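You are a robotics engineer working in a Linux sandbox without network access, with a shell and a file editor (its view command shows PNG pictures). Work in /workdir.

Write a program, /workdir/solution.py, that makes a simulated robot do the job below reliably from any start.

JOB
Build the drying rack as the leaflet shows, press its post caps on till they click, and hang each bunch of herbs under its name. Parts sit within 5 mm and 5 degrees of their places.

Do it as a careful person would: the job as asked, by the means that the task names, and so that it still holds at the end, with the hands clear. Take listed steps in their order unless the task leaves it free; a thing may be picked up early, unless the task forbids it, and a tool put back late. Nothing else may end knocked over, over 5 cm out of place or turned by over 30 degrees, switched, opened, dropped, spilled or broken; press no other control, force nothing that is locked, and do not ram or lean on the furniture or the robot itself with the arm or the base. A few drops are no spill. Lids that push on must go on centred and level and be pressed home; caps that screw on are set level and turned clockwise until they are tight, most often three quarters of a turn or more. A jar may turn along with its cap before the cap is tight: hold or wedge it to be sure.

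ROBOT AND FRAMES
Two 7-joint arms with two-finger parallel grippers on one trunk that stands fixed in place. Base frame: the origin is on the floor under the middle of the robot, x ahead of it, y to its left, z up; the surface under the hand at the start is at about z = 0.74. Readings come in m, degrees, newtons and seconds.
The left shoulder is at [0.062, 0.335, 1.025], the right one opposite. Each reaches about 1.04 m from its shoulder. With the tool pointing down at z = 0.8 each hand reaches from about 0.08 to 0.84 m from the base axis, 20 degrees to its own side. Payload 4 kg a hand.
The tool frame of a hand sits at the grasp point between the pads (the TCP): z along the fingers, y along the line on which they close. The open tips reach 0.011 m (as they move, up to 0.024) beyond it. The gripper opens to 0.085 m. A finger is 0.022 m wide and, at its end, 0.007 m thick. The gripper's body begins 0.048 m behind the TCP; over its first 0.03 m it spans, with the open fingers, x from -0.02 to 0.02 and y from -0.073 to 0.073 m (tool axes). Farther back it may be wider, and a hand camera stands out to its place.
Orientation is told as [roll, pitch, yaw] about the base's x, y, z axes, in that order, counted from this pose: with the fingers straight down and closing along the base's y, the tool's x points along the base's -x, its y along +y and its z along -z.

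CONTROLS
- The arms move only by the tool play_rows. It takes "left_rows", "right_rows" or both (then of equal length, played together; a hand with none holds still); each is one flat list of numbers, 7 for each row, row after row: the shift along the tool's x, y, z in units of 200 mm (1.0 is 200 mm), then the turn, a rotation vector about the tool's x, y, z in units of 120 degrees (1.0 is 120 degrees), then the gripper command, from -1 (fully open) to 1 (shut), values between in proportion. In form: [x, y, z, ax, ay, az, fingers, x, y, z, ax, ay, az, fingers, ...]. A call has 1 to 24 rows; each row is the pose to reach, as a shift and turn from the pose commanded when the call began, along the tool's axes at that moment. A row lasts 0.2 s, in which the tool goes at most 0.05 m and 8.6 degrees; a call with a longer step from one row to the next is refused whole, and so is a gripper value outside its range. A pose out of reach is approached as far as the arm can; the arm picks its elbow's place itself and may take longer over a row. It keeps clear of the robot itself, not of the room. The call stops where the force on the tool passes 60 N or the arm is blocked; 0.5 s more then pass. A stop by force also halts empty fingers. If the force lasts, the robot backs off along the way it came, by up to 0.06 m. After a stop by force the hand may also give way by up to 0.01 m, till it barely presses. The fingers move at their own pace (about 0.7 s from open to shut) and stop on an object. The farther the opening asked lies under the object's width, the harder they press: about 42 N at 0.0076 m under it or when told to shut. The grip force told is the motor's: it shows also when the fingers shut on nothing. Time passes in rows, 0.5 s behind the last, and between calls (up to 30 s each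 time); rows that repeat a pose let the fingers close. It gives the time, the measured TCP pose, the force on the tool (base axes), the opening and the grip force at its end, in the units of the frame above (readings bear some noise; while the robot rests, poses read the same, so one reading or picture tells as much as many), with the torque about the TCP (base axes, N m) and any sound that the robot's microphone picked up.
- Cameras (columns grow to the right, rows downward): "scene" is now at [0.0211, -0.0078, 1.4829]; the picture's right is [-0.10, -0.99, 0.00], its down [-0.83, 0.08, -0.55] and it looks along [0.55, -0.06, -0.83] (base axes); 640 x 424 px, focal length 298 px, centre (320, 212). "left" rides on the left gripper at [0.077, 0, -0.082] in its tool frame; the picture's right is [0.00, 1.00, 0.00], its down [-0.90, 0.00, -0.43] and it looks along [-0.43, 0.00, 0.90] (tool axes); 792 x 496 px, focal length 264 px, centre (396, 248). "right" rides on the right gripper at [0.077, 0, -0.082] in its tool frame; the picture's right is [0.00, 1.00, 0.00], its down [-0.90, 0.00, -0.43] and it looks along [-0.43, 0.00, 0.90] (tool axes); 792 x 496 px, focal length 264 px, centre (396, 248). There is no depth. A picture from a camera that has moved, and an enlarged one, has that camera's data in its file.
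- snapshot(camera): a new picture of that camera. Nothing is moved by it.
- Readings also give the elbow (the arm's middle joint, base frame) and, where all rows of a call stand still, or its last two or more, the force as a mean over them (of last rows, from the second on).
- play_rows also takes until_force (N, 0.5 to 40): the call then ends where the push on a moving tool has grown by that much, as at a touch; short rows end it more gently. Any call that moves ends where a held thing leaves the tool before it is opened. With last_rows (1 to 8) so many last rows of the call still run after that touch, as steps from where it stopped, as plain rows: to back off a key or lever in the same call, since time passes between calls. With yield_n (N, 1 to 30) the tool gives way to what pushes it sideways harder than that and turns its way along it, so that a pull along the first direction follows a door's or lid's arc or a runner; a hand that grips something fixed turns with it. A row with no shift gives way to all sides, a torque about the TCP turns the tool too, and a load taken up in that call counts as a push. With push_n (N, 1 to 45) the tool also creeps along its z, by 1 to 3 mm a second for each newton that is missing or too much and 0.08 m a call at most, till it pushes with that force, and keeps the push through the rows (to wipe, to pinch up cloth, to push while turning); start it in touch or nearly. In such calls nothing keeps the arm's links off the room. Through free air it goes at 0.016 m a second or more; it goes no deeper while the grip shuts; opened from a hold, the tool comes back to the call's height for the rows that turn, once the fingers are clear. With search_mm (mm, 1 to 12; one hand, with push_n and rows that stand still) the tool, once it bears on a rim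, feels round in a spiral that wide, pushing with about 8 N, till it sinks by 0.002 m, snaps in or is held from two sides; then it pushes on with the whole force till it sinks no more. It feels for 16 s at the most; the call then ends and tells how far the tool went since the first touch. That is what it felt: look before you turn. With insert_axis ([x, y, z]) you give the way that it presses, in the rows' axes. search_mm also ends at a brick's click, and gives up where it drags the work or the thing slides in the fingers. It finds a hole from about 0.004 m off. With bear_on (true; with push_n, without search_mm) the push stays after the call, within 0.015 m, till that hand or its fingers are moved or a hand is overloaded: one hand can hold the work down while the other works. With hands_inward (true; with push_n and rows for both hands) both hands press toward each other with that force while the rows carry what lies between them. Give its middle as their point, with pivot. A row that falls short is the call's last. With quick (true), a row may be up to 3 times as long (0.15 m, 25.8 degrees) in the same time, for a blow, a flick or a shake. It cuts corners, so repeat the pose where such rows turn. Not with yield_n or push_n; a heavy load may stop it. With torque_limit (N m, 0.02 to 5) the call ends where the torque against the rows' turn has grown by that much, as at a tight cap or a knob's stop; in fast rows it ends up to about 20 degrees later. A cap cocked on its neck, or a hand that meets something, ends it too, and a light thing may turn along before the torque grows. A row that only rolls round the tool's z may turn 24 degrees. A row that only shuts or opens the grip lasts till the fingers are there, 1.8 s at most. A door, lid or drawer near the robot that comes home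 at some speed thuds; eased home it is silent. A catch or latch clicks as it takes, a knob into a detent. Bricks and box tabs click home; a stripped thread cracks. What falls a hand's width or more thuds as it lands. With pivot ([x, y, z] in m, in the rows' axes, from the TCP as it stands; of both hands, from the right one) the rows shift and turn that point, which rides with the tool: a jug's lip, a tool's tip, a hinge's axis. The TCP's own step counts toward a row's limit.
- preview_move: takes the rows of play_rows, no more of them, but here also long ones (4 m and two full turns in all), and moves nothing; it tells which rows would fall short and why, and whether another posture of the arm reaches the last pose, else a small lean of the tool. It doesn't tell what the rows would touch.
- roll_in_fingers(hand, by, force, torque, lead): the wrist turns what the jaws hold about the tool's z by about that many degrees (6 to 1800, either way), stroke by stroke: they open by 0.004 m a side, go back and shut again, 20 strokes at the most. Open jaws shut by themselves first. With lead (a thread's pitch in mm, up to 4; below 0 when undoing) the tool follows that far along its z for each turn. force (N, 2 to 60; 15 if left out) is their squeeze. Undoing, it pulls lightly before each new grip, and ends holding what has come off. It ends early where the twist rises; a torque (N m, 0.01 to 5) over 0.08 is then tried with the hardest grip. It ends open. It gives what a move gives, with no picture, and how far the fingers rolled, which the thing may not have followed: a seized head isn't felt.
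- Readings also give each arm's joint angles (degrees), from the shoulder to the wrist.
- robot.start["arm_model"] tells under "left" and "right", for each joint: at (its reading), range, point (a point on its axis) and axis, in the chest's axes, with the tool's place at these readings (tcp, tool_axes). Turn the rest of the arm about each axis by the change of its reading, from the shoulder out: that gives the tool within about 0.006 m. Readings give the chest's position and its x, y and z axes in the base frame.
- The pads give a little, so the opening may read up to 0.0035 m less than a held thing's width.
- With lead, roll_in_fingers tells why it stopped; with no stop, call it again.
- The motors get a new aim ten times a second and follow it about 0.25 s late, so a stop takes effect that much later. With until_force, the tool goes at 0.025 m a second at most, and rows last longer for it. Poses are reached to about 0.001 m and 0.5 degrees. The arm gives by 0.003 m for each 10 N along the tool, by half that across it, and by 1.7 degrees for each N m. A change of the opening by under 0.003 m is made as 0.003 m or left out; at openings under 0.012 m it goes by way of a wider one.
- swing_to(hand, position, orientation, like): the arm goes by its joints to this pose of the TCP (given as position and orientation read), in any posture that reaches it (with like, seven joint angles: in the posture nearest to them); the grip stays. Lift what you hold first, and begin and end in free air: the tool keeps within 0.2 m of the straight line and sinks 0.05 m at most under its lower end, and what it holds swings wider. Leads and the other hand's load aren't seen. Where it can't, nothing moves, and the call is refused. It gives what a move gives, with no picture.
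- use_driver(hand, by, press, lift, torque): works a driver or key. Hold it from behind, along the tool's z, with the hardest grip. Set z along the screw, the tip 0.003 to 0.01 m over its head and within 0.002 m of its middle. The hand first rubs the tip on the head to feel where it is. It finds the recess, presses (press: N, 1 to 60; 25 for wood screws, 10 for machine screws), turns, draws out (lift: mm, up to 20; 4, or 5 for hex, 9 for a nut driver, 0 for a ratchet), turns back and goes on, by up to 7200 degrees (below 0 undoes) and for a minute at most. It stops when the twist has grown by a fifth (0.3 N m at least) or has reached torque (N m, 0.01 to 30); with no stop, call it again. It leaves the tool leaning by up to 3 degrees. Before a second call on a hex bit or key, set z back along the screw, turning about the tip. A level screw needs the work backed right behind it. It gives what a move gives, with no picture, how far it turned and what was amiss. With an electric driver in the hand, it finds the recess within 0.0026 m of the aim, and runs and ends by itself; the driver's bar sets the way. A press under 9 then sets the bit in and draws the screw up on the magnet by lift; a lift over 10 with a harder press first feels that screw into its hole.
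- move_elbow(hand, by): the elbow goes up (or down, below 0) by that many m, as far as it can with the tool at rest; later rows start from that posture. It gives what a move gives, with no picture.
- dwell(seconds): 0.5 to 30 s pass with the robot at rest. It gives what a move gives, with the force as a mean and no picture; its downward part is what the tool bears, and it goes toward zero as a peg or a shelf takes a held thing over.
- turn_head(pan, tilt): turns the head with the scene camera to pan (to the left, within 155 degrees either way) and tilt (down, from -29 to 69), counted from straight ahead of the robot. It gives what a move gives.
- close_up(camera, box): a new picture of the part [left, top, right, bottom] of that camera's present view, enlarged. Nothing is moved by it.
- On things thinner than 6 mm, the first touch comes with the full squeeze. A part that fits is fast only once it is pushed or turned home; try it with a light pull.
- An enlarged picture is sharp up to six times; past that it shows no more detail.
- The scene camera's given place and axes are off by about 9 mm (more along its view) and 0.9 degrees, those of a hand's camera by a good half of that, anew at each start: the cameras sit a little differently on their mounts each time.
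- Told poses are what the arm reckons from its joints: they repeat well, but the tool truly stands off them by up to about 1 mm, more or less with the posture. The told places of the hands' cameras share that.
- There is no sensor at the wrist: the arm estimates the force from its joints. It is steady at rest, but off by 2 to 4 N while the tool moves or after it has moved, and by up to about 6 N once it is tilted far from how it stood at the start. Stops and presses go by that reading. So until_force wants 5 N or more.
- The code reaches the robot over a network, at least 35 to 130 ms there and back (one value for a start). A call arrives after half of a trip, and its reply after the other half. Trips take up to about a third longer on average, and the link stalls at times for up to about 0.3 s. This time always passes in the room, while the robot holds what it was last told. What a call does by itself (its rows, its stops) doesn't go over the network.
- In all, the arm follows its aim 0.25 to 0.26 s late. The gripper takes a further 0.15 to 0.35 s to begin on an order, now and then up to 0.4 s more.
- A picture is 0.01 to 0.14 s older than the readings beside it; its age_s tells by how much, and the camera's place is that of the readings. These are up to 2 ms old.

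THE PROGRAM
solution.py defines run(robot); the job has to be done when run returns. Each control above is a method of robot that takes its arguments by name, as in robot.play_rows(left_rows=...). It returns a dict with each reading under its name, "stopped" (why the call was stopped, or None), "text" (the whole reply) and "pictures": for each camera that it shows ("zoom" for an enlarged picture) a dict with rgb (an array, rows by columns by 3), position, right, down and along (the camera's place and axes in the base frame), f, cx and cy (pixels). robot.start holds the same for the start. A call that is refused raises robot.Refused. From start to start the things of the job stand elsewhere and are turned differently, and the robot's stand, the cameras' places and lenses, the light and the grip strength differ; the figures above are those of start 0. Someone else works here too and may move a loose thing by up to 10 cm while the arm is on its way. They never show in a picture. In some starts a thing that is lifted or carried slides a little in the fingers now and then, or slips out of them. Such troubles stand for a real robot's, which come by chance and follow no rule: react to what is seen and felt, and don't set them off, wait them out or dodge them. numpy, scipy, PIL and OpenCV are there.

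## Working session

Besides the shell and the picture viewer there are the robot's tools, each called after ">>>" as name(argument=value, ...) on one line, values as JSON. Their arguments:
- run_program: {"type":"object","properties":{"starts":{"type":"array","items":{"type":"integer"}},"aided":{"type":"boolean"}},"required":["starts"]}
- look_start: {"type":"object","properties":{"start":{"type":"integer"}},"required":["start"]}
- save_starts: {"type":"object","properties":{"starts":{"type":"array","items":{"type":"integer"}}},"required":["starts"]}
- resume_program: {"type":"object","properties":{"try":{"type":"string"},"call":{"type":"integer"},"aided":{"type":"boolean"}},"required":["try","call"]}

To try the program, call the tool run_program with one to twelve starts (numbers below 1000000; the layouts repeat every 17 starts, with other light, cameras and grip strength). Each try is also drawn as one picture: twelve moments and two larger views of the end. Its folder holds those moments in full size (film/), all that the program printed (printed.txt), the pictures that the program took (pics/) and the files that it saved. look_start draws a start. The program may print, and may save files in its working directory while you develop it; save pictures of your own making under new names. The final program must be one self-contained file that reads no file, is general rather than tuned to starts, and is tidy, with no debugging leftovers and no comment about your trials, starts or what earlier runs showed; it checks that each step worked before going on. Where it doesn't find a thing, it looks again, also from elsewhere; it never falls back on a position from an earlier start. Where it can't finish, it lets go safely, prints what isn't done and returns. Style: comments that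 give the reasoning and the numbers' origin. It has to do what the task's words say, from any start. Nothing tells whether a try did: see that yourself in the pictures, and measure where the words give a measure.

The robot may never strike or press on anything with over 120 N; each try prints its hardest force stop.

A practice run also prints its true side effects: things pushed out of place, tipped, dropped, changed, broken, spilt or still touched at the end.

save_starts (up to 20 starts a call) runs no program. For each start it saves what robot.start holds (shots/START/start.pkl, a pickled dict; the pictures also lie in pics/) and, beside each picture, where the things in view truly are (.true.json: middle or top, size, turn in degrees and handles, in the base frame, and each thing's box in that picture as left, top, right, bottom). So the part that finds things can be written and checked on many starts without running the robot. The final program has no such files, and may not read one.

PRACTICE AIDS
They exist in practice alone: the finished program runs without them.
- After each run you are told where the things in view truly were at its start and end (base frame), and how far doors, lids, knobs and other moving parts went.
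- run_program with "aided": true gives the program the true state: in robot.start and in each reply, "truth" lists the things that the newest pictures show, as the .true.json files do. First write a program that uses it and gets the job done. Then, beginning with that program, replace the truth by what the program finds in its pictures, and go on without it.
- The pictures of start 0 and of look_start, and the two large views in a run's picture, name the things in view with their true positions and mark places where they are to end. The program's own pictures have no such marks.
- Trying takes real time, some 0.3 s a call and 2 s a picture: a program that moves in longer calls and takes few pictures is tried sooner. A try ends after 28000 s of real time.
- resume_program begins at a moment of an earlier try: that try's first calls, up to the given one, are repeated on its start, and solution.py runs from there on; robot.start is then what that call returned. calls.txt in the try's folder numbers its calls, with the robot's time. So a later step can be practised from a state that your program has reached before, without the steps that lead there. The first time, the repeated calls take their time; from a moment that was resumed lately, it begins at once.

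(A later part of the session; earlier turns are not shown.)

```bash
cd /workdir; wc -l src/* dev/*.py | tail -70; cat src/10_geom.py src/20_shape.py src/25_parts.py
```

```text
    79 src/10_geom.py
   122 src/20_shape.py
   167 src/25_parts.py
   223 src/30_fit.py
   226 src/35_find.py
   115 src/40_kin.py
    51 src/45_clear.py
   295 src/50_hand.py
    92 src/55_holds.py
   159 src/60_bench.py
   265 src/70_handling.py
    52 src/75_site.py
    74 src/76_rack.py
   186 src/78_fitting.py
   253 src/80_build.py
    32 dev/ba.py
    62 dev/ba2.py
    65 dev/ba3.py
    16 dev/build.py
     5 dev/ed.py
    16 dev/load.py
    45 dev/mini.py
    40 dev/models0.py
    14 dev/mont.py
    16 dev/names.py
   185 dev/old_fit.py
    91 dev/old_shape.py
    18 dev/ortho.py
    14 dev/pad.py
    49 dev/replay.py
     9 dev/show.py
    31 dev/state.py
     6 dev/t_c.py
    18 dev/t_elbow.py
    10 dev/t_h.py
    15 dev/t_k.py
     9 dev/t_k2.py
    18 dev/t_k3.py
    12 dev/t_kin.py
    11 dev/t_l.py
    10 dev/t_lab.py
    38 dev/t_p2.py
    10 dev/t_pad.py
     7 dev/t_park.py
     8 dev/t_plan.py
    20 dev/t_st.py
    15 dev/t_sv.py
    13 dev/t_w.py
    55 dev/tail.py
    15 dev/truth.py
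    21 dev/x_survey.py
  3378 total
import copy
import itertools
from collections import Counter
from contextlib import suppress

import cv2
import numpy as np
from scipy.ndimage import binary_dilation, binary_fill_holes, binary_opening, distance_transform_edt, label
from scipy.optimize import linear_sum_assignment
from scipy.sparse import csr_matrix
from scipy.sparse.csgraph import dijkstra
from scipy.spatial.distance import cdist
from scipy.spatial.transform import Rotation

MM = 0.001
X, Y, Z = np.eye(3)


# ---------------------------------------------------------------- poses (4 x 4 matrices)

def pose(p=(0, 0, 0), R=np.eye(3)):
    T = np.eye(4)
    T[:3, :3], T[:3, 3] = R, p
    return T


def shift(x=0.0, y=0.0, z=0.0):
    return pose((x, y, z))


def turn(axis, degrees):
    return pose(R=Rotation.from_rotvec(np.radians(degrees) * np.asarray(axis, float)).as_matrix())


def inv(T):
    return pose(-T[:3, :3].T @ T[:3, 3], T[:3, :3].T)


def apply(T, points):
    return np.asarray(points, float) @ T[:3, :3].T + T[:3, 3]


def unit(v):
    v = np.asarray(v, float)
    return v / (np.linalg.norm(v, axis=-1, keepdims=True) + 1e-12)


def twist(x):
    """The pose of a shift x[:3] and a rotation vector x[3:] (radians)."""
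    return pose(x[:3], Rotation.from_rotvec(x[3:]).as_matrix())


def untwist(T):
    return np.r_[T[:3, 3], Rotation.from_matrix(T[:3, :3]).as_rotvec()]


def apart(A, B):
    """Distance (m) and angle (degrees) between two poses."""
    x = untwist(inv(A) @ B)
    return np.linalg.norm(x[:3]), np.degrees(np.linalg.norm(x[3:]))


def between(A, B, t):
    return A @ twist(t * untwist(inv(A) @ B))


def heading(v):
    return np.degrees(np.arctan2(v[1], v[0]))


def wrap(degrees):
    return (degrees + 180) % 360 - 180


def spread(mm, degrees):
    """Standard deviations of a pose's six freedoms, from mm and degrees (one or three each)."""
    return np.r_[np.ones(3) * mm * MM, np.radians(np.ones(3) * degrees)]


# ---------------------------------------------------------------- shapes of the parts

class Shape:
    """What a camera sees of a part: straight edges, outlines of round rods, and the boxes
    that hide them. It is built in mm and kept in m."""

    BEVEL = 0.6 * MM  # the wood's edges are eased by about this radius

    def __init__(self):
        self.boxes, self.lines, self.rods = [], [], []

    def solid(self, lo, hi):
        self.boxes.append(np.sort(np.array([lo, hi], float), axis=0) * MM)

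    def line(self, a, b, n1=(0, 0, 0), n2=(0, 0, 0)):
        """An edge from a to b; n1 and n2 are the normals of the faces that meet in it."""
        self.lines.append([np.array(a, float) * MM, np.array(b, float) * MM, n1, n2])

    def box_edges(self, lo, hi, without=()):
        """A box's edges, without those on the faces named as (axis, 0 for low or 1 for high)."""
        ends = np.sort(np.array([lo, hi], float), axis=0)
        for k in range(3):
            i, j = (k + 1) % 3, (k + 2) % 3
            for si, sj in itertools.product((0, 1), repeat=2):
                if (i, si) not in without and (j, sj) not in without:
                    a, b = ends.copy()
                    a[i] = b[i] = ends[si, i]
                    a[j] = b[j] = ends[sj, j]
                    self.line(a, b, (2 * si - 1) * np.eye(3)[i], (2 * sj - 1) * np.eye(3)[j])

    def box(self, lo, hi, without=()):
        self.solid(lo, hi)
        self.box_edges(lo, hi, without)

    def mouth(self, centre, u, v, normal):
        """The rim of a rectangular hole with the half sides u and v."""
        c, u, v = (np.array(w, float) for w in (centre, u, v))
        for a, b in ((u, v), (-u, v), (v, u), (-v, u)):
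            self.line(c + a - b, c + a + b, normal, -unit(a))

    def collar(self, x, outer, hole, z0, z1, without=()):
        """A square block at x with an upright square hole."""
        o, h = outer / 2, hole / 2
        self.box_edges((x - o, -o, z0), (x + o, o, z1), without)
        for s in (-1, 1):
            self.solid((x - o, s * h, z0), (x + o, s * o, z1))
            self.solid((x + s * h, -o, z0), (x + s * o, o, z1))
        self.mouth((x, 0, z1), h * X, h * Y, Z)

    def ring(self, centre, u, v, radius, pieces=16):
        t = np.linspace(0, 2 * np.pi, pieces + 1)[:, None]
        r = radius / np.cos(np.pi / pieces)  # the pieces touch the circle at their middles
        points = np.array(centre, float) + r * (np.cos(t) * u + np.sin(t) * v)
            self.line(a, b)

    def rod(self, a, b, radius, end_radius=None):
        self.rods.append(np.r_[a, b, radius, radius if end_radius is None else end_radius] * MM)

    def done(self):
        self.boxes = np.array(self.boxes).reshape(-1, 2, 3)
        self.lines = np.array(self.lines, float).reshape(-1, 4, 3)
        self.rods = np.array(self.rods).reshape(-1, 8)
        return self

    @staticmethod
    def joined(pieces):
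        """One shape of several (shape, pose), none of them turned but by right angles."""
        s = Shape()
        for shape, T in pieces:
            s.boxes += list(np.sort(apply(T, shape.boxes), axis=1))
            s.lines += list(np.concatenate([apply(T, shape.lines[:, :2]), shape.lines[:, 2:] @ T[:3, :3].T], axis=1))
            s.rods += list(np.hstack([apply(T, shape.rods[:, :3]), apply(T, shape.rods[:, 3:6]), shape.rods[:, 6:]]))
        return s.done()

    def edges(self, eye):
        """Both ends of every edge as seen from eye, in the part's frame."""
        a, b, n1, n2 = self.lines.transpose(1, 0, 2)
        # An eased edge shows where its rounding is grazed by the view, or else at its middle.
        across = unit(np.cross(b - a, eye - a))
        across *= np.sign(np.sum(across * (n1 + n2), 1, keepdims=True))
        outline = np.sum(n1 * (eye - a), 1) * np.sum(n2 * (eye - a), 1) < 0
        inward = self.BEVEL * (np.where(outline[:, None], across, unit(n1 + n2)) - n1 - n2)
        p, q, rp, rq = self.rods[:, :3], self.rods[:, 3:6], self.rods[:, 6:7], self.rods[:, 7:]
        side = unit(np.cross(q - p, eye - p))
        return (np.vstack([a + inward, p + rp * side, p - rp * side]),
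                np.vstack([b + inward, q + rq * side, q - rq * side]))


def hidden(boxes, points, eye, margin=0.0):
    """Which points lie behind one of the boxes (shrunk by margin), seen from eye."""
    if not len(boxes):
        return np.zeros(len(points), bool)
    if len(boxes) > 4:  # most rays miss the box around them all
        near = hidden(np.array([[boxes.min((0, 1)), boxes.max((0, 1))]]), points, eye)
        near[near] = np.any([hidden(boxes[i:i + 4], points[near], eye, margin) for i in range(0, len(boxes), 4)], axis=0)
        return near
    ray = eye - points
    ray = np.where(np.abs(ray) < 1e-9, 1e-9, ray)[:, None]
    t0 = (boxes[None, :, 0] + margin - points[:, None]) / ray
    t1 = (boxes[None, :, 1] - margin - points[:, None]) / ray
    enter, leave = np.minimum(t0, t1).max(2), np.maximum(t0, t1).min(2)
    return ((enter < leave) & (leave > 0) & (enter < 1)).any(1)


def tip_reach(opening):
    """How far the finger tips stand beyond the TCP: they swing forward as they close, on
    links of 57 mm, from 11 mm when open to 24 mm."""
    return np.sqrt(0.057 ** 2 - (opening / 2 - 0.006) ** 2) - 0.0328


def finger_boxes(opening):
    """Pads, links and palm of a gripper as boxes in its tool frame."""
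    y, z = opening / 2, tip_reach(opening)
    boxes = [[(-0.038, -0.045, -0.16), (0.038, 0.045, -0.075)], [(-0.02, -0.045, -0.08), (0.02, 0.045, -0.048)]]
    for s in (-1, 1):
        boxes += [[(-0.0115, s * y, z - 0.038), (0.0115, s * (y + 0.008), z + 0.0005)],
                  [(-0.0145, s * (y + 0.001), z - 0.055), (0.0145, s * (y + 0.027), z - 0.036)],
                  [(-0.02, s * y * 0.5, -0.08), (0.02, s * (y * 0.6 + 0.048), z - 0.048)]]
    return np.sort(np.array(boxes), axis=1)


# The sizes are in mm, measured on the parts in close pictures. The rack's frame is the base's:
# x along it, y to the back, z up from its underside. The lettered side is its front.
POST_X = 135           # sockets, screen ears and rail holes from the middle
SOCKET_TOP = 34
SOCKET_FLOOR = 4
POST_SHOULDER = 241    # from the post's foot, as are the next two
POST_TIP = 270
KEY_HOLES = (52, 94)   # middles of the 9 x 13 holes for the 8 x 12 keys
RAIL_HEIGHT = 18
PEG_PITCH = 39
PEG_TIP = 49           # from the rail's middle line; the knob is its last 6 mm
LOOP = 13.5            # from the middle of a bunch's diamond loop to its corners


def base_shape():
    s = Shape()
    s.box((-160, -55, 0), (160, 55, 18.5))
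    for x in (-POST_X, POST_X):
        s.collar(x, 44, 20.8, 18.5, SOCKET_TOP, without=[(2, 0)])
    return s.done()


def post_shape():
    """Its foot is at the origin and its key holes run along y."""
    s = Shape()
    s.box((-10, -10, 0), (10, 10, POST_SHOULDER))
    s.rod((0, 0, POST_SHOULDER), (0, 0, POST_TIP - 3), 6)
    s.rod((0, 0, POST_TIP - 3), (0, 0, POST_TIP), 6, 3.5)
    s.ring((0, 0, POST_TIP), X, Y, 3.5, 8)
    s.solid((-4.5, -4.5, POST_SHOULDER), (4.5, 4.5, POST_TIP))
    for z, side in itertools.product(KEY_HOLES, (-1, 1)):
        s.mouth((0, 10 * side, z), 4.5 * X, 6.4 * Z, side * Y)
    return s.done()


def screen_shape():
    s = Shape()
    s.box_edges((-113, -45, 0), (113, 45, 16))
    s.mouth((0, 0, 16), 105 * X, 37 * Y, Z)
    for side in (-1, 1):
        s.solid((-113, 45 * side, 0), (113, 37 * side, 16))
        s.solid((114 * side, -45, 0), (105 * side, 45, 16))
        s.collar(POST_X * side, 42, 22.5, 0, 16, without=[(0, int(side < 0))])
        s.mouth((POST_X * side, 0, 0), 11.25 * X, 11.25 * Y, -Z)
    return s.done()


def peg_x(index):
    return (index - 2.5) * PEG_PITCH


def rail_shape():
    """Its pegs point to the front, each under a 37 x 17 label."""
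    s = Shape()
    s.box((-152, -12, 0), (152, 12, RAIL_HEIGHT))
    for side, z in itertools.product((-1, 1), (0, RAIL_HEIGHT)):
        s.ring((POST_X * side, 0, z), X, Y, 6.5)
    for x in map(peg_x, range(6)):
        s.rod((x, -12, 9), (x, 6 - PEG_TIP, 9), 2.9)
        s.rod((x, 6 - PEG_TIP, 9), (x, 3.5 - PEG_TIP, 9), 3, 4.8)
        s.rod((x, 2.5 - PEG_TIP, 9), (x, -PEG_TIP, 9), 4.8, 2.8)
        s.solid((x - 2.2, -12, 6.8), (x + 2.2, -PEG_TIP, 11.2))
        corners = np.array([(-1, -1, 0), (1, -1, 0), (1, 1, 0), (-1, 1, 0)]) * (18.5, 8.5, 0) + (x, 0, RAIL_HEIGHT)
        for i in range(4):
            s.line(corners[i - 1], corners[i])
    return s.done()


def key_shape():
    """Its shaft runs along y from the origin, where the head begins. The tip tapers sideways only."""
    s = Shape()
    s.box((-10, -29, -6), (10, 0, 6))
    s.box((-4, 0, -6), (4, 37, 6), without=[(1, 0), (1, 1)])
    s.solid((-1.6, 37, -6), (1.6, 42, 6))
    for a in (-1, 1):
        s.line((-1.6, 42, 6 * a), (1.6, 42, 6 * a), Y, a * Z)
        s.line((1.6 * a, 42, -6), (1.6 * a, 42, 6))
        for b in (-1, 1):
            s.line((4 * a, 37, 6 * b), (1.6 * a, 42, 6 * b), a * X, b * Z)
    return s.done()


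def cap_shape():
    """Its mouth is at the origin and its dome at +z."""
    s = Shape()
    profile = ((0, 11), (15, 11), (19, 10.3), (23, 8.4), (26, 5.5))
    for (z0, r0), (z1, r1) in zip(profile, profile[1:]):
        s.rod((0, 0, z0), (0, 0, z1), r0, r1)
    s.ring((0, 0, 0), X, Y, 10.8)
    s.ring((0, 0, 0), X, Y, 6.3, 12)
    s.solid((-9.8, -4.5, 0), (9.8, 4.5, 19))
    s.solid((-4.5, -9.8, 0), (4.5, 9.8, 19))
    s.solid((-7.6, -7.6, 0), (7.6, 7.6, 20))
    s.solid((-4, -4, 0), (4, 4, 27))
    return s.done()


def bunch_shape():
    """The middle of its loop is the origin; it hangs along -z, and a peg passes along y."""
    s = Shape()
    corners = LOOP * np.array([X, Z, -X, -Z])
    for i in range(4):
        s.rod(corners[i - 1], corners[i], 1.1)
    s.rod((0, 0, -36), (0, 0, -19), 6.2)      # the twine
    s.rod((0, 0, -19), (0, 0, -13.5), 4.5)    # the stems' ends
    s.solid((-4.3, -4.3, -50), (4.3, 4.3, -14))
    s.solid((-8, -7, -70), (8, 7, -50))
    s.solid((-13, -11, -104), (13, 11, -70))
    return s.done()


def pad_shape(opening):
    """What a hand's own camera sees of its 22 x 37.5 pads, in the tool frame: the dark inner
    faces and the pale strips beside them."""
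    s = Shape()
    y, z = opening / 2 / MM, tip_reach(opening) / MM
    for side in (-1, 1):
        s.line((-11, side * y, z - 3), (-11, side * y, z - 37))
        s.line((-8, side * y, z), (8, side * y, z))
        for out in (1.1, 7.2):
            s.line((11, side * (y + out), z - 3), (11, side * (y + out), z - 37))
        s.line((11, side * (y + 1.5), z - 37.5), (11, side * (y + 7), z - 37.5))
    return s.done()


class Kind:
    """A kind of part: its shape, how many the kit has, its outer bulk (boxes, mm), its tone
    and the ways it can lie on the table, the usual one first."""

    def __init__(self, name, shape, count, bulk, tone, lies):
        self.name, self.shape, self.count, self.tone = name, shape, count, tone
        self.bulk = np.sort(np.array(bulk, float), axis=1) * MM
        self.corners = np.array([c for lo, hi in self.bulk for c in itertools.product(*zip(lo, hi))])
        self.middle = (self.corners.min(0) + self.corners.max(0)) / 2
        self.length = np.ptp(self.corners, axis=0).max()
        self.balls = self.filled()
        self.rests = [shift(z=-apply(R, self.corners - self.middle)[:, 2].min()) @ R @ pose(-self.middle) for R in lies]

    def filled(self):
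        """The bulk filled with balls (x, y, z, radius), for keeping it clear while it is carried."""
        balls = []
        for lo, hi in self.bulk:
            radius = max((hi - lo).min() / 2, 6 * MM)
            steps = [np.linspace(a + radius, b - radius, int((b - a) / radius / 2.5) + 1) if b - a > 2.6 * radius
                     else [(a + b) / 2] for a, b in zip(lo, hi)]
            balls += [(*c, 1.3 * radius) for c in itertools.product(*steps)]
        return np.array(balls)


FLAT = np.eye(4)
BASE = Kind("base", base_shape(), 1, [[(-160, -55, 0), (160, 55, 18.5)], [(-157, -22, 18), (-113, 22, 34)],
                                      [(113, -22, 18), (157, 22, 34)]], "dark", [FLAT])
POST = Kind("post", post_shape(), 2, [[(-10, -10, 0), (10, 10, 241)], [(-6, -6, 241), (6, 6, 270)]], "light",
            [turn(Y, 90), turn(X, 90)])
SCREEN = Kind("screen", screen_shape(), 2,
              [[(-113, -45, 0), (113, -37, 16)], [(-113, 37, 0), (113, 45, 16)], [(-113, -45, 0), (-105, 45, 16)],
               [(105, -45, 0), (113, 45, 16)], [(-156, -21, 0), (-113, 21, 16)], [(113, -21, 0), (156, 21, 16)]],
              "light", [FLAT])
RAIL = Kind("rail", rail_shape(), 1, [[(-152, -12, 0), (152, 12, 18)]]
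            + [[(peg_x(i) - 4, -PEG_TIP, 5), (peg_x(i) + 4, -12, 13)] for i in range(6)], "light", [FLAT])
KEY = Kind("key", key_shape(), 4, [[(-10, -29, -6), (10, 0, 6)], [(-4, 0, -6), (4, 42, 6)]], "dark", [FLAT])
CAP = Kind("cap", cap_shape(), 2, [[(-11, -11, 0), (11, 11, 20)], [(-7, -7, 20), (7, 7, 28)]], "dark", [turn(X, 90)])
BUNCH = Kind("bunch", bunch_shape(), 6, [[(-15, -12, -108), (15, 12, -68)], [(-9, -8, -68), (9, 8, -48)],
                                         [(-6, -6, -48), (6, 6, -14)], [(-14, -1, -14), (14, 1, 15)]], "herb", [turn(X, 90)])
KINDS = (SCREEN, BASE, RAIL, POST, BUNCH, KEY, CAP)  # large first: their outlines hold look-alikes of the small
```

```bash
cd /workdir; cat src/30_fit.py
```

```text
# ---------------------------------------------------------------- pictures and edge fitting

def camera_pose(picture):
    axes = np.array([picture["right"], picture["down"], picture["along"]]).T
    return pose(picture["position"], Rotation.from_matrix(axes).as_matrix())


class View:
    """A picture with its camera. mount corrects the camera's told place; blocked tells which
    points the robot itself hides."""

    def __init__(self, camera, picture, mount=np.eye(4), blocked=None):
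        self.camera, self.blocked = camera, blocked or (lambda points, eye: np.zeros(len(points), bool))
        self.T = camera_pose(picture) @ mount
        self.f, self.centre = picture["f"], np.array([picture["cx"], picture["cy"]]) - 0.5
        self.smooth = cv2.GaussianBlur(np.asarray(picture["rgb"], np.float32), (0, 0), 0.7)
        self.size = np.array(self.smooth.shape[1::-1])

    @property
    def eye(self):
        return self.T[:3, 3]

    def project(self, points, T=None):
        """Pixels and depths of points, for the camera at T if given."""
        c = apply(inv(self.T if T is None else T), points)
        return self.f * c[..., :2] / np.maximum(c[..., 2:], 1e-3) + self.centre, c[..., 2]

    def shows(self, points, border=3):
        uv, depth = self.project(points)
        seen = (depth > 0.03) & (uv > border).all(-1) & (uv < self.size - 1 - border).all(-1)
        seen[seen] = ~self.blocked(points[seen], self.eye)
        return seen

    def at(self, image, uv):
        """Values of an image of this view at any array of pixels."""
        flat = uv.reshape(-1, 2).astype(np.float32)
        count = len(flat)
        flat = np.resize(flat, (count // 1000 + 1, 1000, 2))  # OpenCV limits a map's sides
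        values = cv2.remap(image, flat, None, cv2.INTER_LINEAR, borderMode=cv2.BORDER_REPLICATE)
        return values.reshape(flat.size // 2, -1)[:count].reshape(uv.shape[:-1] + image.shape[2:])


class Edges:
    """Short pieces of a shape's visible edges in one view, each with the picture's edge
    strength along a line across it, out to reach (m at the part) on either side."""

    STEPS = 41  # samples on each line

    def __init__(self, view, shape, T, reach, others=(), keep=None):
        self.view = view
        eye = apply(inv(T), view.eye)
        a, b = shape.edges(eye)
        # Pieces of about 10 pixels, but 2 to 8 mm: long enough to average the grain away.
        piece = np.clip(10 * np.linalg.norm((a + b) / 2 - eye, axis=1) / view.f, 2 * MM, 8 * MM)
        counts = np.maximum(1, np.linalg.norm(b - a, axis=1) // piece).astype(int)
        edge = np.repeat(np.arange(len(a)), counts)
        part = np.concatenate([(np.arange(n) + 0.5) / n for n in counts])
        half = ((b - a) / counts[:, None] * 0.35)[edge]
        points = a[edge] + part[:, None] * (b - a)[edge]
        if keep is not None:
            points, half = points[keep(points)], half[keep(points)]
        world = apply(T, points)
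        seen = view.shows(world, 6)
        seen[seen] = ~hidden(shape.boxes, (points + 1.2 * MM * unit(eye - points))[seen], eye, 0.25 * MM)
        for other, place in others:
            near = apply(inv(place), world[seen] + 1.2 * MM * unit(view.eye - world[seen]))
            seen[seen] = ~hidden(other.boxes, near, apply(inv(place), view.eye))
        uv, depth = view.project(world)
        along = view.project(apply(T, points + half))[0] - uv
        seen &= np.linalg.norm(along, axis=1) > 0.14 * view.f * np.linalg.norm(half, axis=1) / np.abs(depth)
        self.points, self.uv, along = points[seen], uv[seen], along[seen]
        self.normal = unit(along)[:, ::-1] * (1, -1)
        self.pixel = depth[seen] / view.f  # size of a pixel at each piece, m
        self.step = np.maximum(reach / self.pixel / (self.STEPS // 2), 0.25)  # pixels
        self.strength = self.profiles(along) if seen.any() else np.zeros((0, self.STEPS))

    def profiles(self, along):
        offsets = np.arange(self.STEPS) - self.STEPS // 2
        line = self.uv[:, None] + (self.step[:, None] * offsets)[..., None] * self.normal[:, None]
        gap = (np.maximum(self.step, 1.0)[:, None] * self.normal)[:, None]
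        ahead, behind = (sum(self.view.at(self.view.smooth, line + t * along[:, None] + side)
                             for t in np.linspace(-1, 1, 5)) / 5 for side in (gap, -gap))
        # Taken relative to the light about it, an edge is as strong in the shade as in the sun.
        r, g, b = ((ahead - behind) / (ahead.mean(1, keepdims=True) + 14)).transpose(2, 0, 1)
        return np.sqrt(((r + g + b) / 3) ** 2 + (r - b) ** 2 + (g - (r + b) / 2) ** 2)

    def offsets(self, T, camera):
        """Where the pieces fall on their lines (pixels) for these poses of part and camera."""
        uv = self.view.project(apply(T, self.points), camera)[0]
        return np.sum((uv - self.uv) * self.normal, axis=1)

    def nearest(self, offsets, width):
        """The edge that best suits each piece, as an offset, with a weight from 0 to 1. Strong
        edges count more, and those further off than width (m) less."""
        g = self.strength
        mid = g[:, 1:-1]
        peak = (mid > g[:, :-2]) & (mid >= g[:, 2:])
        fine = 0.5 * (g[:, :-2] - g[:, 2:]) / np.minimum(g[:, :-2] - 2 * mid + g[:, 2:], -1e-6)
        place = (np.arange(1, self.STEPS - 1) - self.STEPS // 2 + np.clip(fine, -1, 1)) * self.step[:, None]
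        width = np.maximum(width / self.pixel, 0.7)[:, None]
        worth = peak * mid ** 2 / (mid ** 2 + 0.12 ** 2) / (1 + ((place - offsets[:, None]) / width) ** 2) ** 2
        best = worth.argmax(1)[:, None]
        return np.take_along_axis(place, best, 1)[:, 0], np.take_along_axis(worth, best, 1)[:, 0]

    @property
    def noise(self):
        """Scatter of a measured edge in pixels: a third of a pixel, and 0.15 mm for its easing."""
        return np.hypot(0.35, 0.15 * MM / self.pixel)


def slopes(function, count):
    """Derivatives at zero of a function of so many small numbers."""
    value = function(np.zeros(count))
    return np.array([function(1e-5 * e) - value for e in np.eye(count)]).T / 1e-5


def best_offset(edges, J, sigma):
    """Searches the range that sigma allows for the change of pose that lays most pieces on
    edges. Plain descent would settle on whichever edge happens to be next."""
    rng = np.random.default_rng(0)
    strength = np.vstack([e.strength for e in edges]).astype(np.float32)
    rows = np.arange(0, len(J), 1 + len(J) // 500)
    strength = strength / (strength + 0.2)
    J = (J / np.concatenate([e.step for e in edges])[:, None])[rows]
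    best = np.zeros(len(sigma))
    for scale, blur in ((1.0, 2.0), (0.4, 1.3), (0.15, 0.8)):
        smooth = cv2.GaussianBlur(strength, (13, 1), blur, borderType=cv2.BORDER_CONSTANT)
        tries = best + np.vstack([0 * best, rng.normal(size=(1200, len(sigma))) * sigma * scale])
        index = np.clip(np.rint(tries @ J.T).astype(int) + Edges.STEPS // 2, 0, Edges.STEPS - 1)
        score = smooth[rows, index].mean(1) * (1 - 0.01 * np.sum((tries / sigma) ** 2, axis=1))
        best = tries[score.argmax()]
    return best


class Guess:
    """A pose that fit() may improve: T may be off by sigma along and about the axes of frame.
    With a shape it is a part's pose, and keep may choose the edges to go by. Without one it is
    the correction of a camera's place, in the camera's own axes."""

    def __init__(self, shape, T, sigma, frame, keep=None):
        self.shape, self.T, self.sigma, self.frame, self.keep = shape, T, np.maximum(sigma, 1e-6), frame, keep
        self.share = 0.0  # of the visible edges, how many were found where the pose puts them
        self.score = 0.0  # the same as a sum, to choose between poses that show more or fewer edges

    def at(self, x):
        return self.frame @ twist(x) @ inv(self.frame) @ self.T

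    def reach(self):
        """How far its edges may lie from where they are expected."""
        points = 0.7 * Z[None] if self.shape is None else apply(self.T, self.shape.edges(Z)[0])
        if self.keep is not None:
            points = points[self.keep(apply(inv(self.T), points))]
        lever = np.linalg.norm(apply(inv(self.frame), points), axis=1).max(initial=0)
        return 2.5 * max(self.sigma[:3].max(), lever * self.sigma[3:].max())


def fit(guesses, views, others=(), cameras=None):
    """Moves the guesses till their edges match the views. others are (shape, pose) of things
    that may hide them; cameras maps a camera to the guess of its correction."""
    cameras = cameras or {}
    unknowns = list(guesses) + list(cameras.values())
    slot = {id(u): slice(6 * i, 6 * i + 6) for i, u in enumerate(unknowns)}
    sigma = np.concatenate([u.sigma for u in unknowns])
    x = np.zeros(len(sigma))
    told = {id(v): v.T for v in views}

    def eye(view, x):
        camera = cameras.get(view.camera)
        return told[id(view)] if camera is None else told[id(view)] @ camera.at(x[slot[id(camera)]])

    def offsets(guess, edges, x):
        return edges.offsets(guess.at(x[slot[id(guess)]]), eye(edges.view, x))

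    def measure(reach):
        """All edge pieces, with how each moves with the unknowns."""
        pieces, rows = [], []
        for view in views:
            view.T = eye(view, x)
            for g in guesses:
                rest = list(others) + [(o.shape, o.at(x[slot[id(o)]])) for o in guesses if o is not g]
                edges = Edges(view, g.shape, g.at(x[slot[id(g)]]), reach(g), rest, g.keep)
                if len(edges.uv):
                    J = np.zeros((len(edges.uv), len(x)))
                    for u in filter(None, (g, cameras.get(view.camera))):
                        spot = np.eye(len(x))[slot[id(u)]]
                        J[:, slot[id(u)]] = slopes(lambda d: offsets(g, edges, x + d @ spot), 6)
                    pieces.append((g, edges))
                    rows.append(J)
        return pieces, np.vstack(rows or [np.zeros((0, len(x)))])

    def search(group, reach):
        pieces, J = measure(reach)
        for u in group:
            mine = np.abs(J[:, slot[id(u)]]).sum(1) > 0
            ends = np.cumsum([len(e.uv) for _, e in pieces])
            edges = [e for (_, e), end in zip(pieces, ends) if mine[end - 1]]
            if edges:
                x[slot[id(u)]] += best_offset(edges, J[mine][:, slot[id(u)]], u.sigma)

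    loose = [c for c in cameras.values() if c.reach() > 3 * MM]
    if loose:
        search(loose, lambda g: min(max(c.reach() for c in loose), 45 * MM))
    search(guesses, lambda g: np.clip(g.reach(), 2 * MM, 20 * MM))
    found = {}
    for reach in (3 * MM, 1.5 * MM):
        pieces, J = measure(lambda g: reach)
        if not pieces:
            break
        noise = np.concatenate([e.noise for _, e in pieces])
        for width in np.geomspace(reach / 3, 0.35 * MM, 4):
            now = [offsets(g, e, x) for g, e in pieces]
            found = {(id(g), id(e)): e.nearest(o, width) for (g, e), o in zip(pieces, now)}
            place, weight = np.hstack(list(found.values()))
            # Neighbouring pieces share their errors, so four count as one against the prior.
            w = weight / noise ** 2 / 4
            x += np.linalg.solve(J.T * w @ J + np.diag(sigma ** -2), J.T @ (w * (place - np.concatenate(now))) - x / sigma ** 2)
    for view in views:
        view.T = eye(view, x)
    for u in unknowns:
        weights = np.concatenate([w for (owner, _), (_, w) in found.items() if owner == id(u)] or [[]])
        u.T, u.share, u.score = u.at(x[slot[id(u)]]), np.sum(weights > 0.25) / max(len(weights), 8), np.sum(weights - 0.3)
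```

```bash
cd /workdir; cat src/55_holds.py src/76_rack.py
```

```text
# ---------------------------------------------------------------- how the parts are held, and where they go

class Hold:
    """How a kind of part is held. places are (point between the pads in mm, closing axis or None
    for a round part, width in mm). For building it in, the fingers must lean towards the part's
    axis along by (least, best, most) degrees. camera is what it costs to have the camera on the
    side that this axis points to, and on the other. The tips stay floor mm above the table."""

    def __init__(self, places, along, lean, camera=(0, 0), floor=1.2):
        self.places, self.along, self.lean, self.camera, self.floor = places, along, lean, camera, floor * MM

    def grips(self, T, level):
        """Every way to take a part that lies at T, as (its pose in the tool frame, width, lean)."""
        for point, axis, width in self.places:
            if axis is not None:
                closings = [T[:3, :3] @ axis]
            else:
                closings = [unit(np.cross(T[:3, 2], Z))] if abs(T[2, 2]) < 0.7 else [X, Y, unit(X + Y), unit(X - Y)]
            p = apply(T, np.array(point) * MM)
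            for closing, flip, lean in itertools.product(closings, (0, 180), np.arange(-45, 46, 7.5)):
                if abs(closing[2]) < 0.3:
                    tool = turn(Z, heading(closing) + 90 + flip) @ DOWN @ turn(Y, lean)
                    ahead = tool[:3, 2]
                    lowest = level + self.floor + 11 * MM * np.hypot(*ahead[:2])  # a leaning pad's corner dips
                    tool[:3, 3] = p + ahead * (min(0.01, (lowest - p[2]) / ahead[2]) - tip_reach(width * MM))
                    yield inv(tool) @ T, width * MM, lean

    def awkwardness(self, grip):
        """How ill a grip suits building the part in; infinite if it won't do."""
        side, _, ahead = grip[:3, :3] @ self.along
        least, best, most = self.lean
        lean = np.degrees(np.arcsin(np.clip(ahead, -1, 1)))
        return ((lean - best) / 20) ** 2 + self.camera[int(side < 0)] if least <= lean <= most else np.inf


# The leans keep the hand off the rack and let its camera see the joint.
HOLDS = {
    BASE: Hold([((x, 0, 27), axis, 44) for x in (-POST_X, POST_X) for axis in (X, Y)], X, (-90, 0, 90), floor=20.5),
    POST: Hold([((0, 0, 118), axis, 20) for axis in (X, Y)], -Z, (12, 30, 48), (0, np.inf)),
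    KEY: Hold([((0, -17, 0), X, 20), ((0, -17, 0), Z, 12)], Y, (18, 30, 40), (np.inf, 0)),
    SCREEN: Hold([((0, y, 8), Y, 8) for y in (-41, 41)], X, (-16, 0, 16), floor=5),
    RAIL: Hold([((0, 0, 9), Y, 24)], X, (-25, 0, 25), floor=2),
    CAP: Hold([((0, 0, 11), None, 22)], -Z, (18, 35, 62), (0, 0.7)),
    BUNCH: Hold([((0, 0, -28), None, 12)], -Z, (-10, 12, 35), (0.7, 0)),
}


# For each kind: the parts that it meets; how far in (mm) it has to be for a picture to tell that it
# has found its joint; and how far short of home it may be let go, since some drop the rest of the way.
FITS = {POST: ((BASE,), 8, 3), KEY: ((BASE, POST), 7, 2.2), SCREEN: ((POST,), 42, 4),
        RAIL: ((POST,), 10, 3), CAP: ((POST, RAIL), 4, 1.5), BUNCH: ((RAIL,), 8, 2)}


class Seat:
    """A place in the rack, in mm. The part goes the last depth mm along way, first meeting the
    rack at the joints, and is then lowered by drop. It may be turned by any of turns about axis."""

    def __init__(self, name, kind, place, way, depth, joints, turns=(0, 180), axis=Z, drop=0.0):
        self.name, self.kind, self.T, self.way = name, kind, pose(np.array(place) * MM), way
        self.depth, self.joints, self.drop = depth * MM, np.array(joints) * MM, drop * MM
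        self.turns = [turn(axis, angle) for angle in turns]
        self.hosts, self.entry, self.slack = FITS[kind][0], FITS[kind][1] * MM, FITS[kind][2] * MM

    def before(self, distance):
        """The part's pose in the rack's frame, that far short of the end of its way in."""
        return pose(self.drop * Z - distance * self.way) @ self.T

    def guess(self, T):
        """The guess that its part sits near T. A bunch may swing and twist on its peg."""
        return Guess(self.kind.shape, T, spread(2, (4, 4, 10)) if self.kind is BUNCH else spread(1.5, 1), T)


def leaflet():
    """The seats in the leaflet's order."""
    sides = (("left", -POST_X), ("right", POST_X))
    top, shoulder = SOCKET_FLOOR + POST_TIP, SOCKET_FLOOR + POST_SHOULDER
    tips = [(x, 0, top) for _, x in sides]
    seats = [Seat(f"the {side} post", POST, (x, 0, SOCKET_FLOOR), -Z, SOCKET_TOP - SOCKET_FLOOR, [(x, 0, SOCKET_TOP)])
             for side, x in sides]
    for name, z in zip(("lower", "upper"), SOCKET_FLOOR + np.array(KEY_HOLES)):
        seats += [Seat(f"the {name} {side} key", KEY, (x, -10, z), Y, 42, [(x, -10, z)], axis=Y) for side, x in sides]
        seats.append(Seat(f"the {name} screen", SCREEN, (0, 0, z + 6), -Z, top - z - 6, tips))
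    seats.append(Seat("the rail", RAIL, (0, 0, shoulder), -Z, top - shoulder, tips, turns=(0,)))
    z = shoulder + RAIL_HEIGHT
    seats += [Seat(f"the {side} cap", CAP, (x, 0, z), -Z, top - z, [(x, 0, top)], range(0, 360, 45)) for side, x in sides]
    # The leaflet has the loops 29 mm before the rail's middle line. A loop's top corner comes to
    # rest on the peg when its middle is 7.8 mm under the peg's axis.
    z = shoulder + RAIL_HEIGHT / 2
    return seats + [Seat(f"the bunch for peg {i + 1}", BUNCH, (x, -29, z - 7.8), Y, PEG_TIP - 29, [(x, -PEG_TIP, z)], drop=7.8)
                    for i, x in enumerate(map(peg_x, range(6)))]


class Rack:
    """The base with what has been built on it."""

    def __init__(self, bench):
        self.bench, self.seats = bench, leaflet()

    @property
    def base(self):
        return self.bench.of(BASE)[0]

    @property
    def T(self):
        return self.base.T

    def built(self):
        return [p for p in self.bench.parts if p.seat]

    def open_seats(self):
        return [seat for seat in self.seats if seat not in [p.seat for p in self.bench.parts]]

    def stands_at(self, T):
        self.base.T = T
        for part in self.built():
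            part.T = T @ part.seat.T
        self.reserve(T)

    def reserve(self, T):
        """Marks the room of a finished rack at T, with 8 mm to spare since it shifts a little."""
        self.bench.reserved = [(seat.kind.bulk + [[-8 * MM], [8 * MM]], T @ seat.T) for seat in self.seats]

    def ways_in(self, seat, site=None):
        """For each way round that a part fits its seat, its poses from 40 mm before the joint."""
        site = self.T if site is None else site
        return [[site @ T @ turned for T in (seat.before(seat.depth + 0.04), seat.before(0), seat.T)] for turned in seat.turns]

    def seats_for(self, part):
        """The seats that a loose part may still take."""
        if part.kind is not BUNCH:
            return [seat for seat in self.open_seats() if seat.kind is part.kind]
        # Each label has its herb's colour. Pairing all six at once cancels how much paler the labels are.
        bunches, weights = self.bench.of(BUNCH), (0.7, 1, 2)
        unlike = cdist(np.array([b.colour for b in bunches]) * weights, self.bench.of(RAIL)[0].colour * weights, "sqeuclidean")
        return [self.seats[-6:][linear_sum_assignment(unlike)[1][bunches.index(part)]]]

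    def shapes_besides(self, kinds=(BASE, POST, SCREEN, RAIL)):
        """All that may hide these kinds of its parts."""
        return self.bench.shapes([p for p in [self.base] + self.built() if p.kind in kinds])

    def guess(self, T, mm, kinds=(BASE, POST, SCREEN, RAIL), about=None):
        """The guess that it stands level within some mm of T, going by the edges of these kinds
        of parts. With points given in about, only the edges within 70 mm of them count."""
        pieces = [(p.kind.shape, p.seat.T if p.seat else np.eye(4)) for p in [self.base] + self.built() if p.kind in kinds]
        T = pose(T[:3, 3]) @ turn(Z, heading(T[:, 0]))
        sigma = spread((mm, mm, 0.8), (0.15, 0.15, mm / 3))
        if about is None:
            return Guess(Shape.joined(pieces), T, sigma, T)
        return Guess(Shape.joined(pieces), T, sigma, T @ pose(about.mean(0)), lambda points: cdist(points, about).min(1) < 0.07)

    def find(self, view):
        """Finds it anew in a view, first near where it was and then up to 0.12 m from there."""
        for reach, yaws in ((0, (0,)), (0.02, (-5, 0, 5)), (0.12, (-16, -8, 0, 8, 16))):
            steps = np.arange(-reach, reach + MM, 0.02)
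            tries = [self.guess(shift(x, y) @ self.T @ turn(Z, yaw), 6.0) for x in steps for y in steps for yaw in yaws]
            for guess in tries:
                fit([guess], [view], self.shapes_besides())
            best = self.guess(max(tries, key=lambda guess: guess.score).T, 1.5)
            fit([best], [view], self.shapes_besides())
            note("rack", reach, best.share, untwist(inv(self.T) @ best.T) / spread(1, 1))  # dev
            if best.share > 0.55:
                self.stands_at(best.T)
                return True
        return False
```

```bash
cd /workdir; cat src/78_fitting.py
```

```text
# ---------------------------------------------------------------- putting a part into its seat

class Astray(Trouble):
    """The rack is not where it stood."""


class Fitting:
    """A held part on its way into its seat, turned one of the ways that it fits.

    The rack slides on the table at about 4 N, less than the arm can feel, and a part may turn in
    the fingers. So every step is judged from pictures that show the part and the rack together,
    in which the cameras' errors cancel. watcher is the other hand's camera, looking on from the side."""

    def __init__(self, rack, hand, seat, turned):
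        self.rack, self.hand, self.seat, self.turned, self.part = rack, hand, seat, turned, hand.load
        self.tips = apply(inv(seat.before(seat.depth) @ turned), seat.joints)  # where the part meets the rack
        self.watcher, self.drift = None, None  # drift corrects the watcher's place in its present posture

    @property
    def way(self):
        return self.rack.T[:3, :3] @ self.seat.way

    def tool(self, short):
        """The hand's pose with the part that far short of home."""
        return self.rack.T @ self.seat.before(short) @ self.turned @ inv(self.hand.grip)

    def course(self):
        return [self.tool(self.seat.depth + 0.04), self.tool(0), shift(z=-self.seat.drop) @ self.tool(0)]

    def offsets(self, short=0.0):
        """From each tip to where it belongs with the part that far short of home."""
        return apply(self.tool(short) @ self.hand.grip, self.tips) - apply(self.hand.tool @ self.hand.grip, self.tips)

    @property
    def short(self):
        return np.max(self.offsets() @ self.way)

    def clear(self):
        """Whether the hand stays off the rack and the other parts with the grip as it is."""
        balls = placed(hand_balls(self.hand.width + 6 * MM), straight(self.course(), 0.01))
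        return self.rack.bench.obstacles().gap(balls).min() > 0

    def ease(self):
        """What it costs the arm to go this way in; infinite if it can't."""
        return self.hand.ease(self.course(), self.rack.bench.obstacles()) if self.clear() else np.inf

    # ---- measuring

    def views(self, T):
        """Both cameras' views of the joints and of the part at T."""
        centres = np.vstack([apply(self.rack.T, self.seat.joints), apply(T, self.tips), apply(T @ inv(self.hand.grip), 0.015 * Z)])
        points = (centres[:, None] + 0.04 * np.vstack([np.eye(3), -np.eye(3)])).reshape(-1, 3)
        return [camera.look(points) for camera in (self.hand.camera, self.watcher) if camera]

    def joint(self, T, mm):
        """The guess for the rack. Its parts have play, so only those at the joint count."""
        return self.rack.guess(T, mm, self.seat.hosts, self.seat.joints)

    def fitted(self, views, part, rack):
        """Fits these guesses, and returns them with the watcher's."""
        eye = Guess(None, np.eye(4), spread(1.0, 0.15), np.eye(4)) if self.drift is None else Guess(None, self.drift, spread(0.3, 0.03), np.eye(4))
        fit([part, rack], [copy.copy(view) for view in views], self.rack.shapes_besides(self.seat.hosts), {self.watcher: eye})
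        return part, rack, eye

    def measure(self, mm, pushed=0.0):
        """Finds the grip and the rack anew. The rack's place is known to some mm, unless it has
        been pushed along."""
        hand = self.hand
        joints = self.seat.joints  # dev
        views = self.views(hand.tool @ hand.grip)
        pads = hand.tool @ shift(z=0.015)
        roll = 4.0 if self.part.kind is BUNCH else 0.7  # its round neck rolls between the pads

        def held(T, slid, turned):
            return Guess(self.part.kind.shape, T, spread((slid, 0.6, slid), (roll, turned, 0.7)), pads)

        def better(a, b):
            return a.score > b.score + 1 + 0.1 * abs(b.score)

        was = hand.tool @ hand.grip
        best = self.fitted(views, held(was, 0.8, 1.0), self.joint(self.rack.T, mm))
        # The pads fix a part's place across them; along them it may have slid and turned.
        slips = [turn(Y, angle) for angle in (0, 5, -5, 10, -10, 15, -15, 20, -20)] + [pose(s * 6 * MM * axis) for s in (-1, 1) for axis in (X, Z)]
        for slip in slips:
            other = self.fitted(views, held(pads @ slip @ inv(pads) @ was, 2.0, 2.5), self.joint(best[1].T, mm))
            best = other if better(other[0], best[0]) else best
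        for moved in np.arange(0, pushed + 4 * MM, 5 * MM):
            other = self.fitted(views, held(best[0].T, 0.8, 1.0), self.joint(pose(moved * self.way) @ self.rack.T, 4.0))
            best = other if better(other[1], best[1]) else best
        part, rack, eye = self.fitted(views, held(best[0].T, 0.8, 1.0), self.joint(best[1].T, 1.0))
        note("measure", len(views), part.share, rack.share, untwist(inv(pads) @ part.T @ inv(was) @ pads) / spread(1, 1),  # dev
             untwist(inv(self.rack.T @ pose(joints.mean(0))) @ rack.T @ pose(joints.mean(0))) / spread(1, 1), untwist(eye.T)[:3] / MM)  # dev
        show(views, [part, rack], self.rack.shapes_besides(self.seat.hosts), self.watcher, eye)  # dev
        if rack.share < 0.35:
            raise Astray("the rack is not where it stood")
        if part.share < 0.35:
            raise Trouble(f"the {self.part.kind.name} can't be made out in the fingers")
        hand.grip, self.drift = inv(hand.tool) @ part.T, eye.T
        self.rack.stands_at(rack.T)

    # ---- moving

    def hone(self, short):
        self.hand.hone(self.tool(short), apply(self.hand.grip, self.tips.mean(0)))

    def aim(self):
        """Brings the part to 4 mm before the joint, in line with it."""
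        depth = self.seat.depth
        self.measure(2.0)
        for gap in (0.012, 0.004, 0.004):
            if not self.clear():
                raise Trouble(f"the {self.part.kind.name} sits too askew in the fingers")
            self.hone(depth + gap)
            self.measure(0.7)
            note("aim", gap / MM, self.offsets(depth + gap).ravel() / MM)  # dev
            if np.linalg.norm(self.offsets(depth + gap), axis=1).max() < 1 * MM:
                break
        self.hone(depth + 0.004)

    def push(self, short):
        """Pushes on till the part is that far short of home. A stop after some progress may be
        mere friction. The long way down the posts goes faster."""
        for _ in range(5):
            before = self.short
            far = before - short > 0.06
            move = self.offsets(short + 0.01 * far).mean(0)
            stopped = self.hand.feel(move, 7, 5 * MM if far else 1.5 * MM)
            if (not stopped and not far) or before - self.short < 2.5 * MM:
                break
        note("pushed", short / MM, self.short / MM, self.hand.read("wrist_force"))  # dev

    def reach(self, short, slack):
        """Pushes and looks till the part is within slack of that far from home, and tells whether
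        it got there. Pushing 2 mm further takes up the play of the posts."""
        for _ in range(3):
            before = self.short
            self.push(short - 2 * MM)
            self.measure(0.7, pushed=(before - self.short) * (self.way[2] > -0.5))
            note("reach", short / MM, self.short / MM, self.offsets().ravel() / MM)  # dev
            if self.short < short + slack:
                return True
            if self.short > min(before - 1 * MM, self.seat.depth - 2 * MM):
                break
        return False

    def click(self):
        """Presses a cap down by steps of 9 N, up to 45 N, and tells whether it clicked."""
        self.hand.body.clicked = False
        for _ in range(7):
            self.hand.feel(self.offsets().mean(0) + 0.012 * self.way, 9, 0.7 * MM)
            note("press", self.short / MM, self.hand.read("wrist_force"), self.hand.body.clicked)  # dev
            if self.hand.body.clicked or self.hand.read("wrist_force") @ -self.way > 40:
                break
        self.measure(0.7)
        note("clicked", self.short / MM)  # dev
        return self.hand.body.clicked

    def insert(self):
        """Tries once to get the part home, and tells whether it is. The first push is short, so
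        that a miss shifts the rack by less than a centimetre."""
        self.aim()
        if not self.reach(self.seat.depth - self.seat.entry, 3 * MM):
            return False
        return self.click() if self.part.kind is CAP else self.reach(0, self.seat.slack)

    def withdraw(self):
        """Draws the part straight back to 15 mm before the joint."""
        self.hand.go(pose(min(0, self.offsets(self.seat.depth + 0.015).mean(0) @ self.way) * self.way) @ self.hand.tool, 0.006)

    def release(self):
        if self.seat.drop:
            self.hand.go(shift(z=-self.seat.drop) @ self.hand.tool, 0.004)
        self.hand.let_go()

    def holds(self):
        """Whether the part has stayed in its seat without the hand."""
        home = self.seat.T @ self.turned
        views = self.views(self.rack.T @ home)
        self.rack.bench.parts.remove(self.part)  # so that it doesn't hide itself
        part, rack, eye = self.fitted(views, self.seat.guess(self.rack.T @ home), self.joint(self.rack.T, 1.5))
        note("holds", self.seat.name, part.share, rack.share, untwist(inv(rack.T @ home) @ part.T) / spread(1, 1))  # dev
        show(views, [part, rack], self.rack.shapes_besides(self.seat.hosts), self.watcher, eye)  # dev
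        self.rack.bench.parts.append(self.part)
        return True
```

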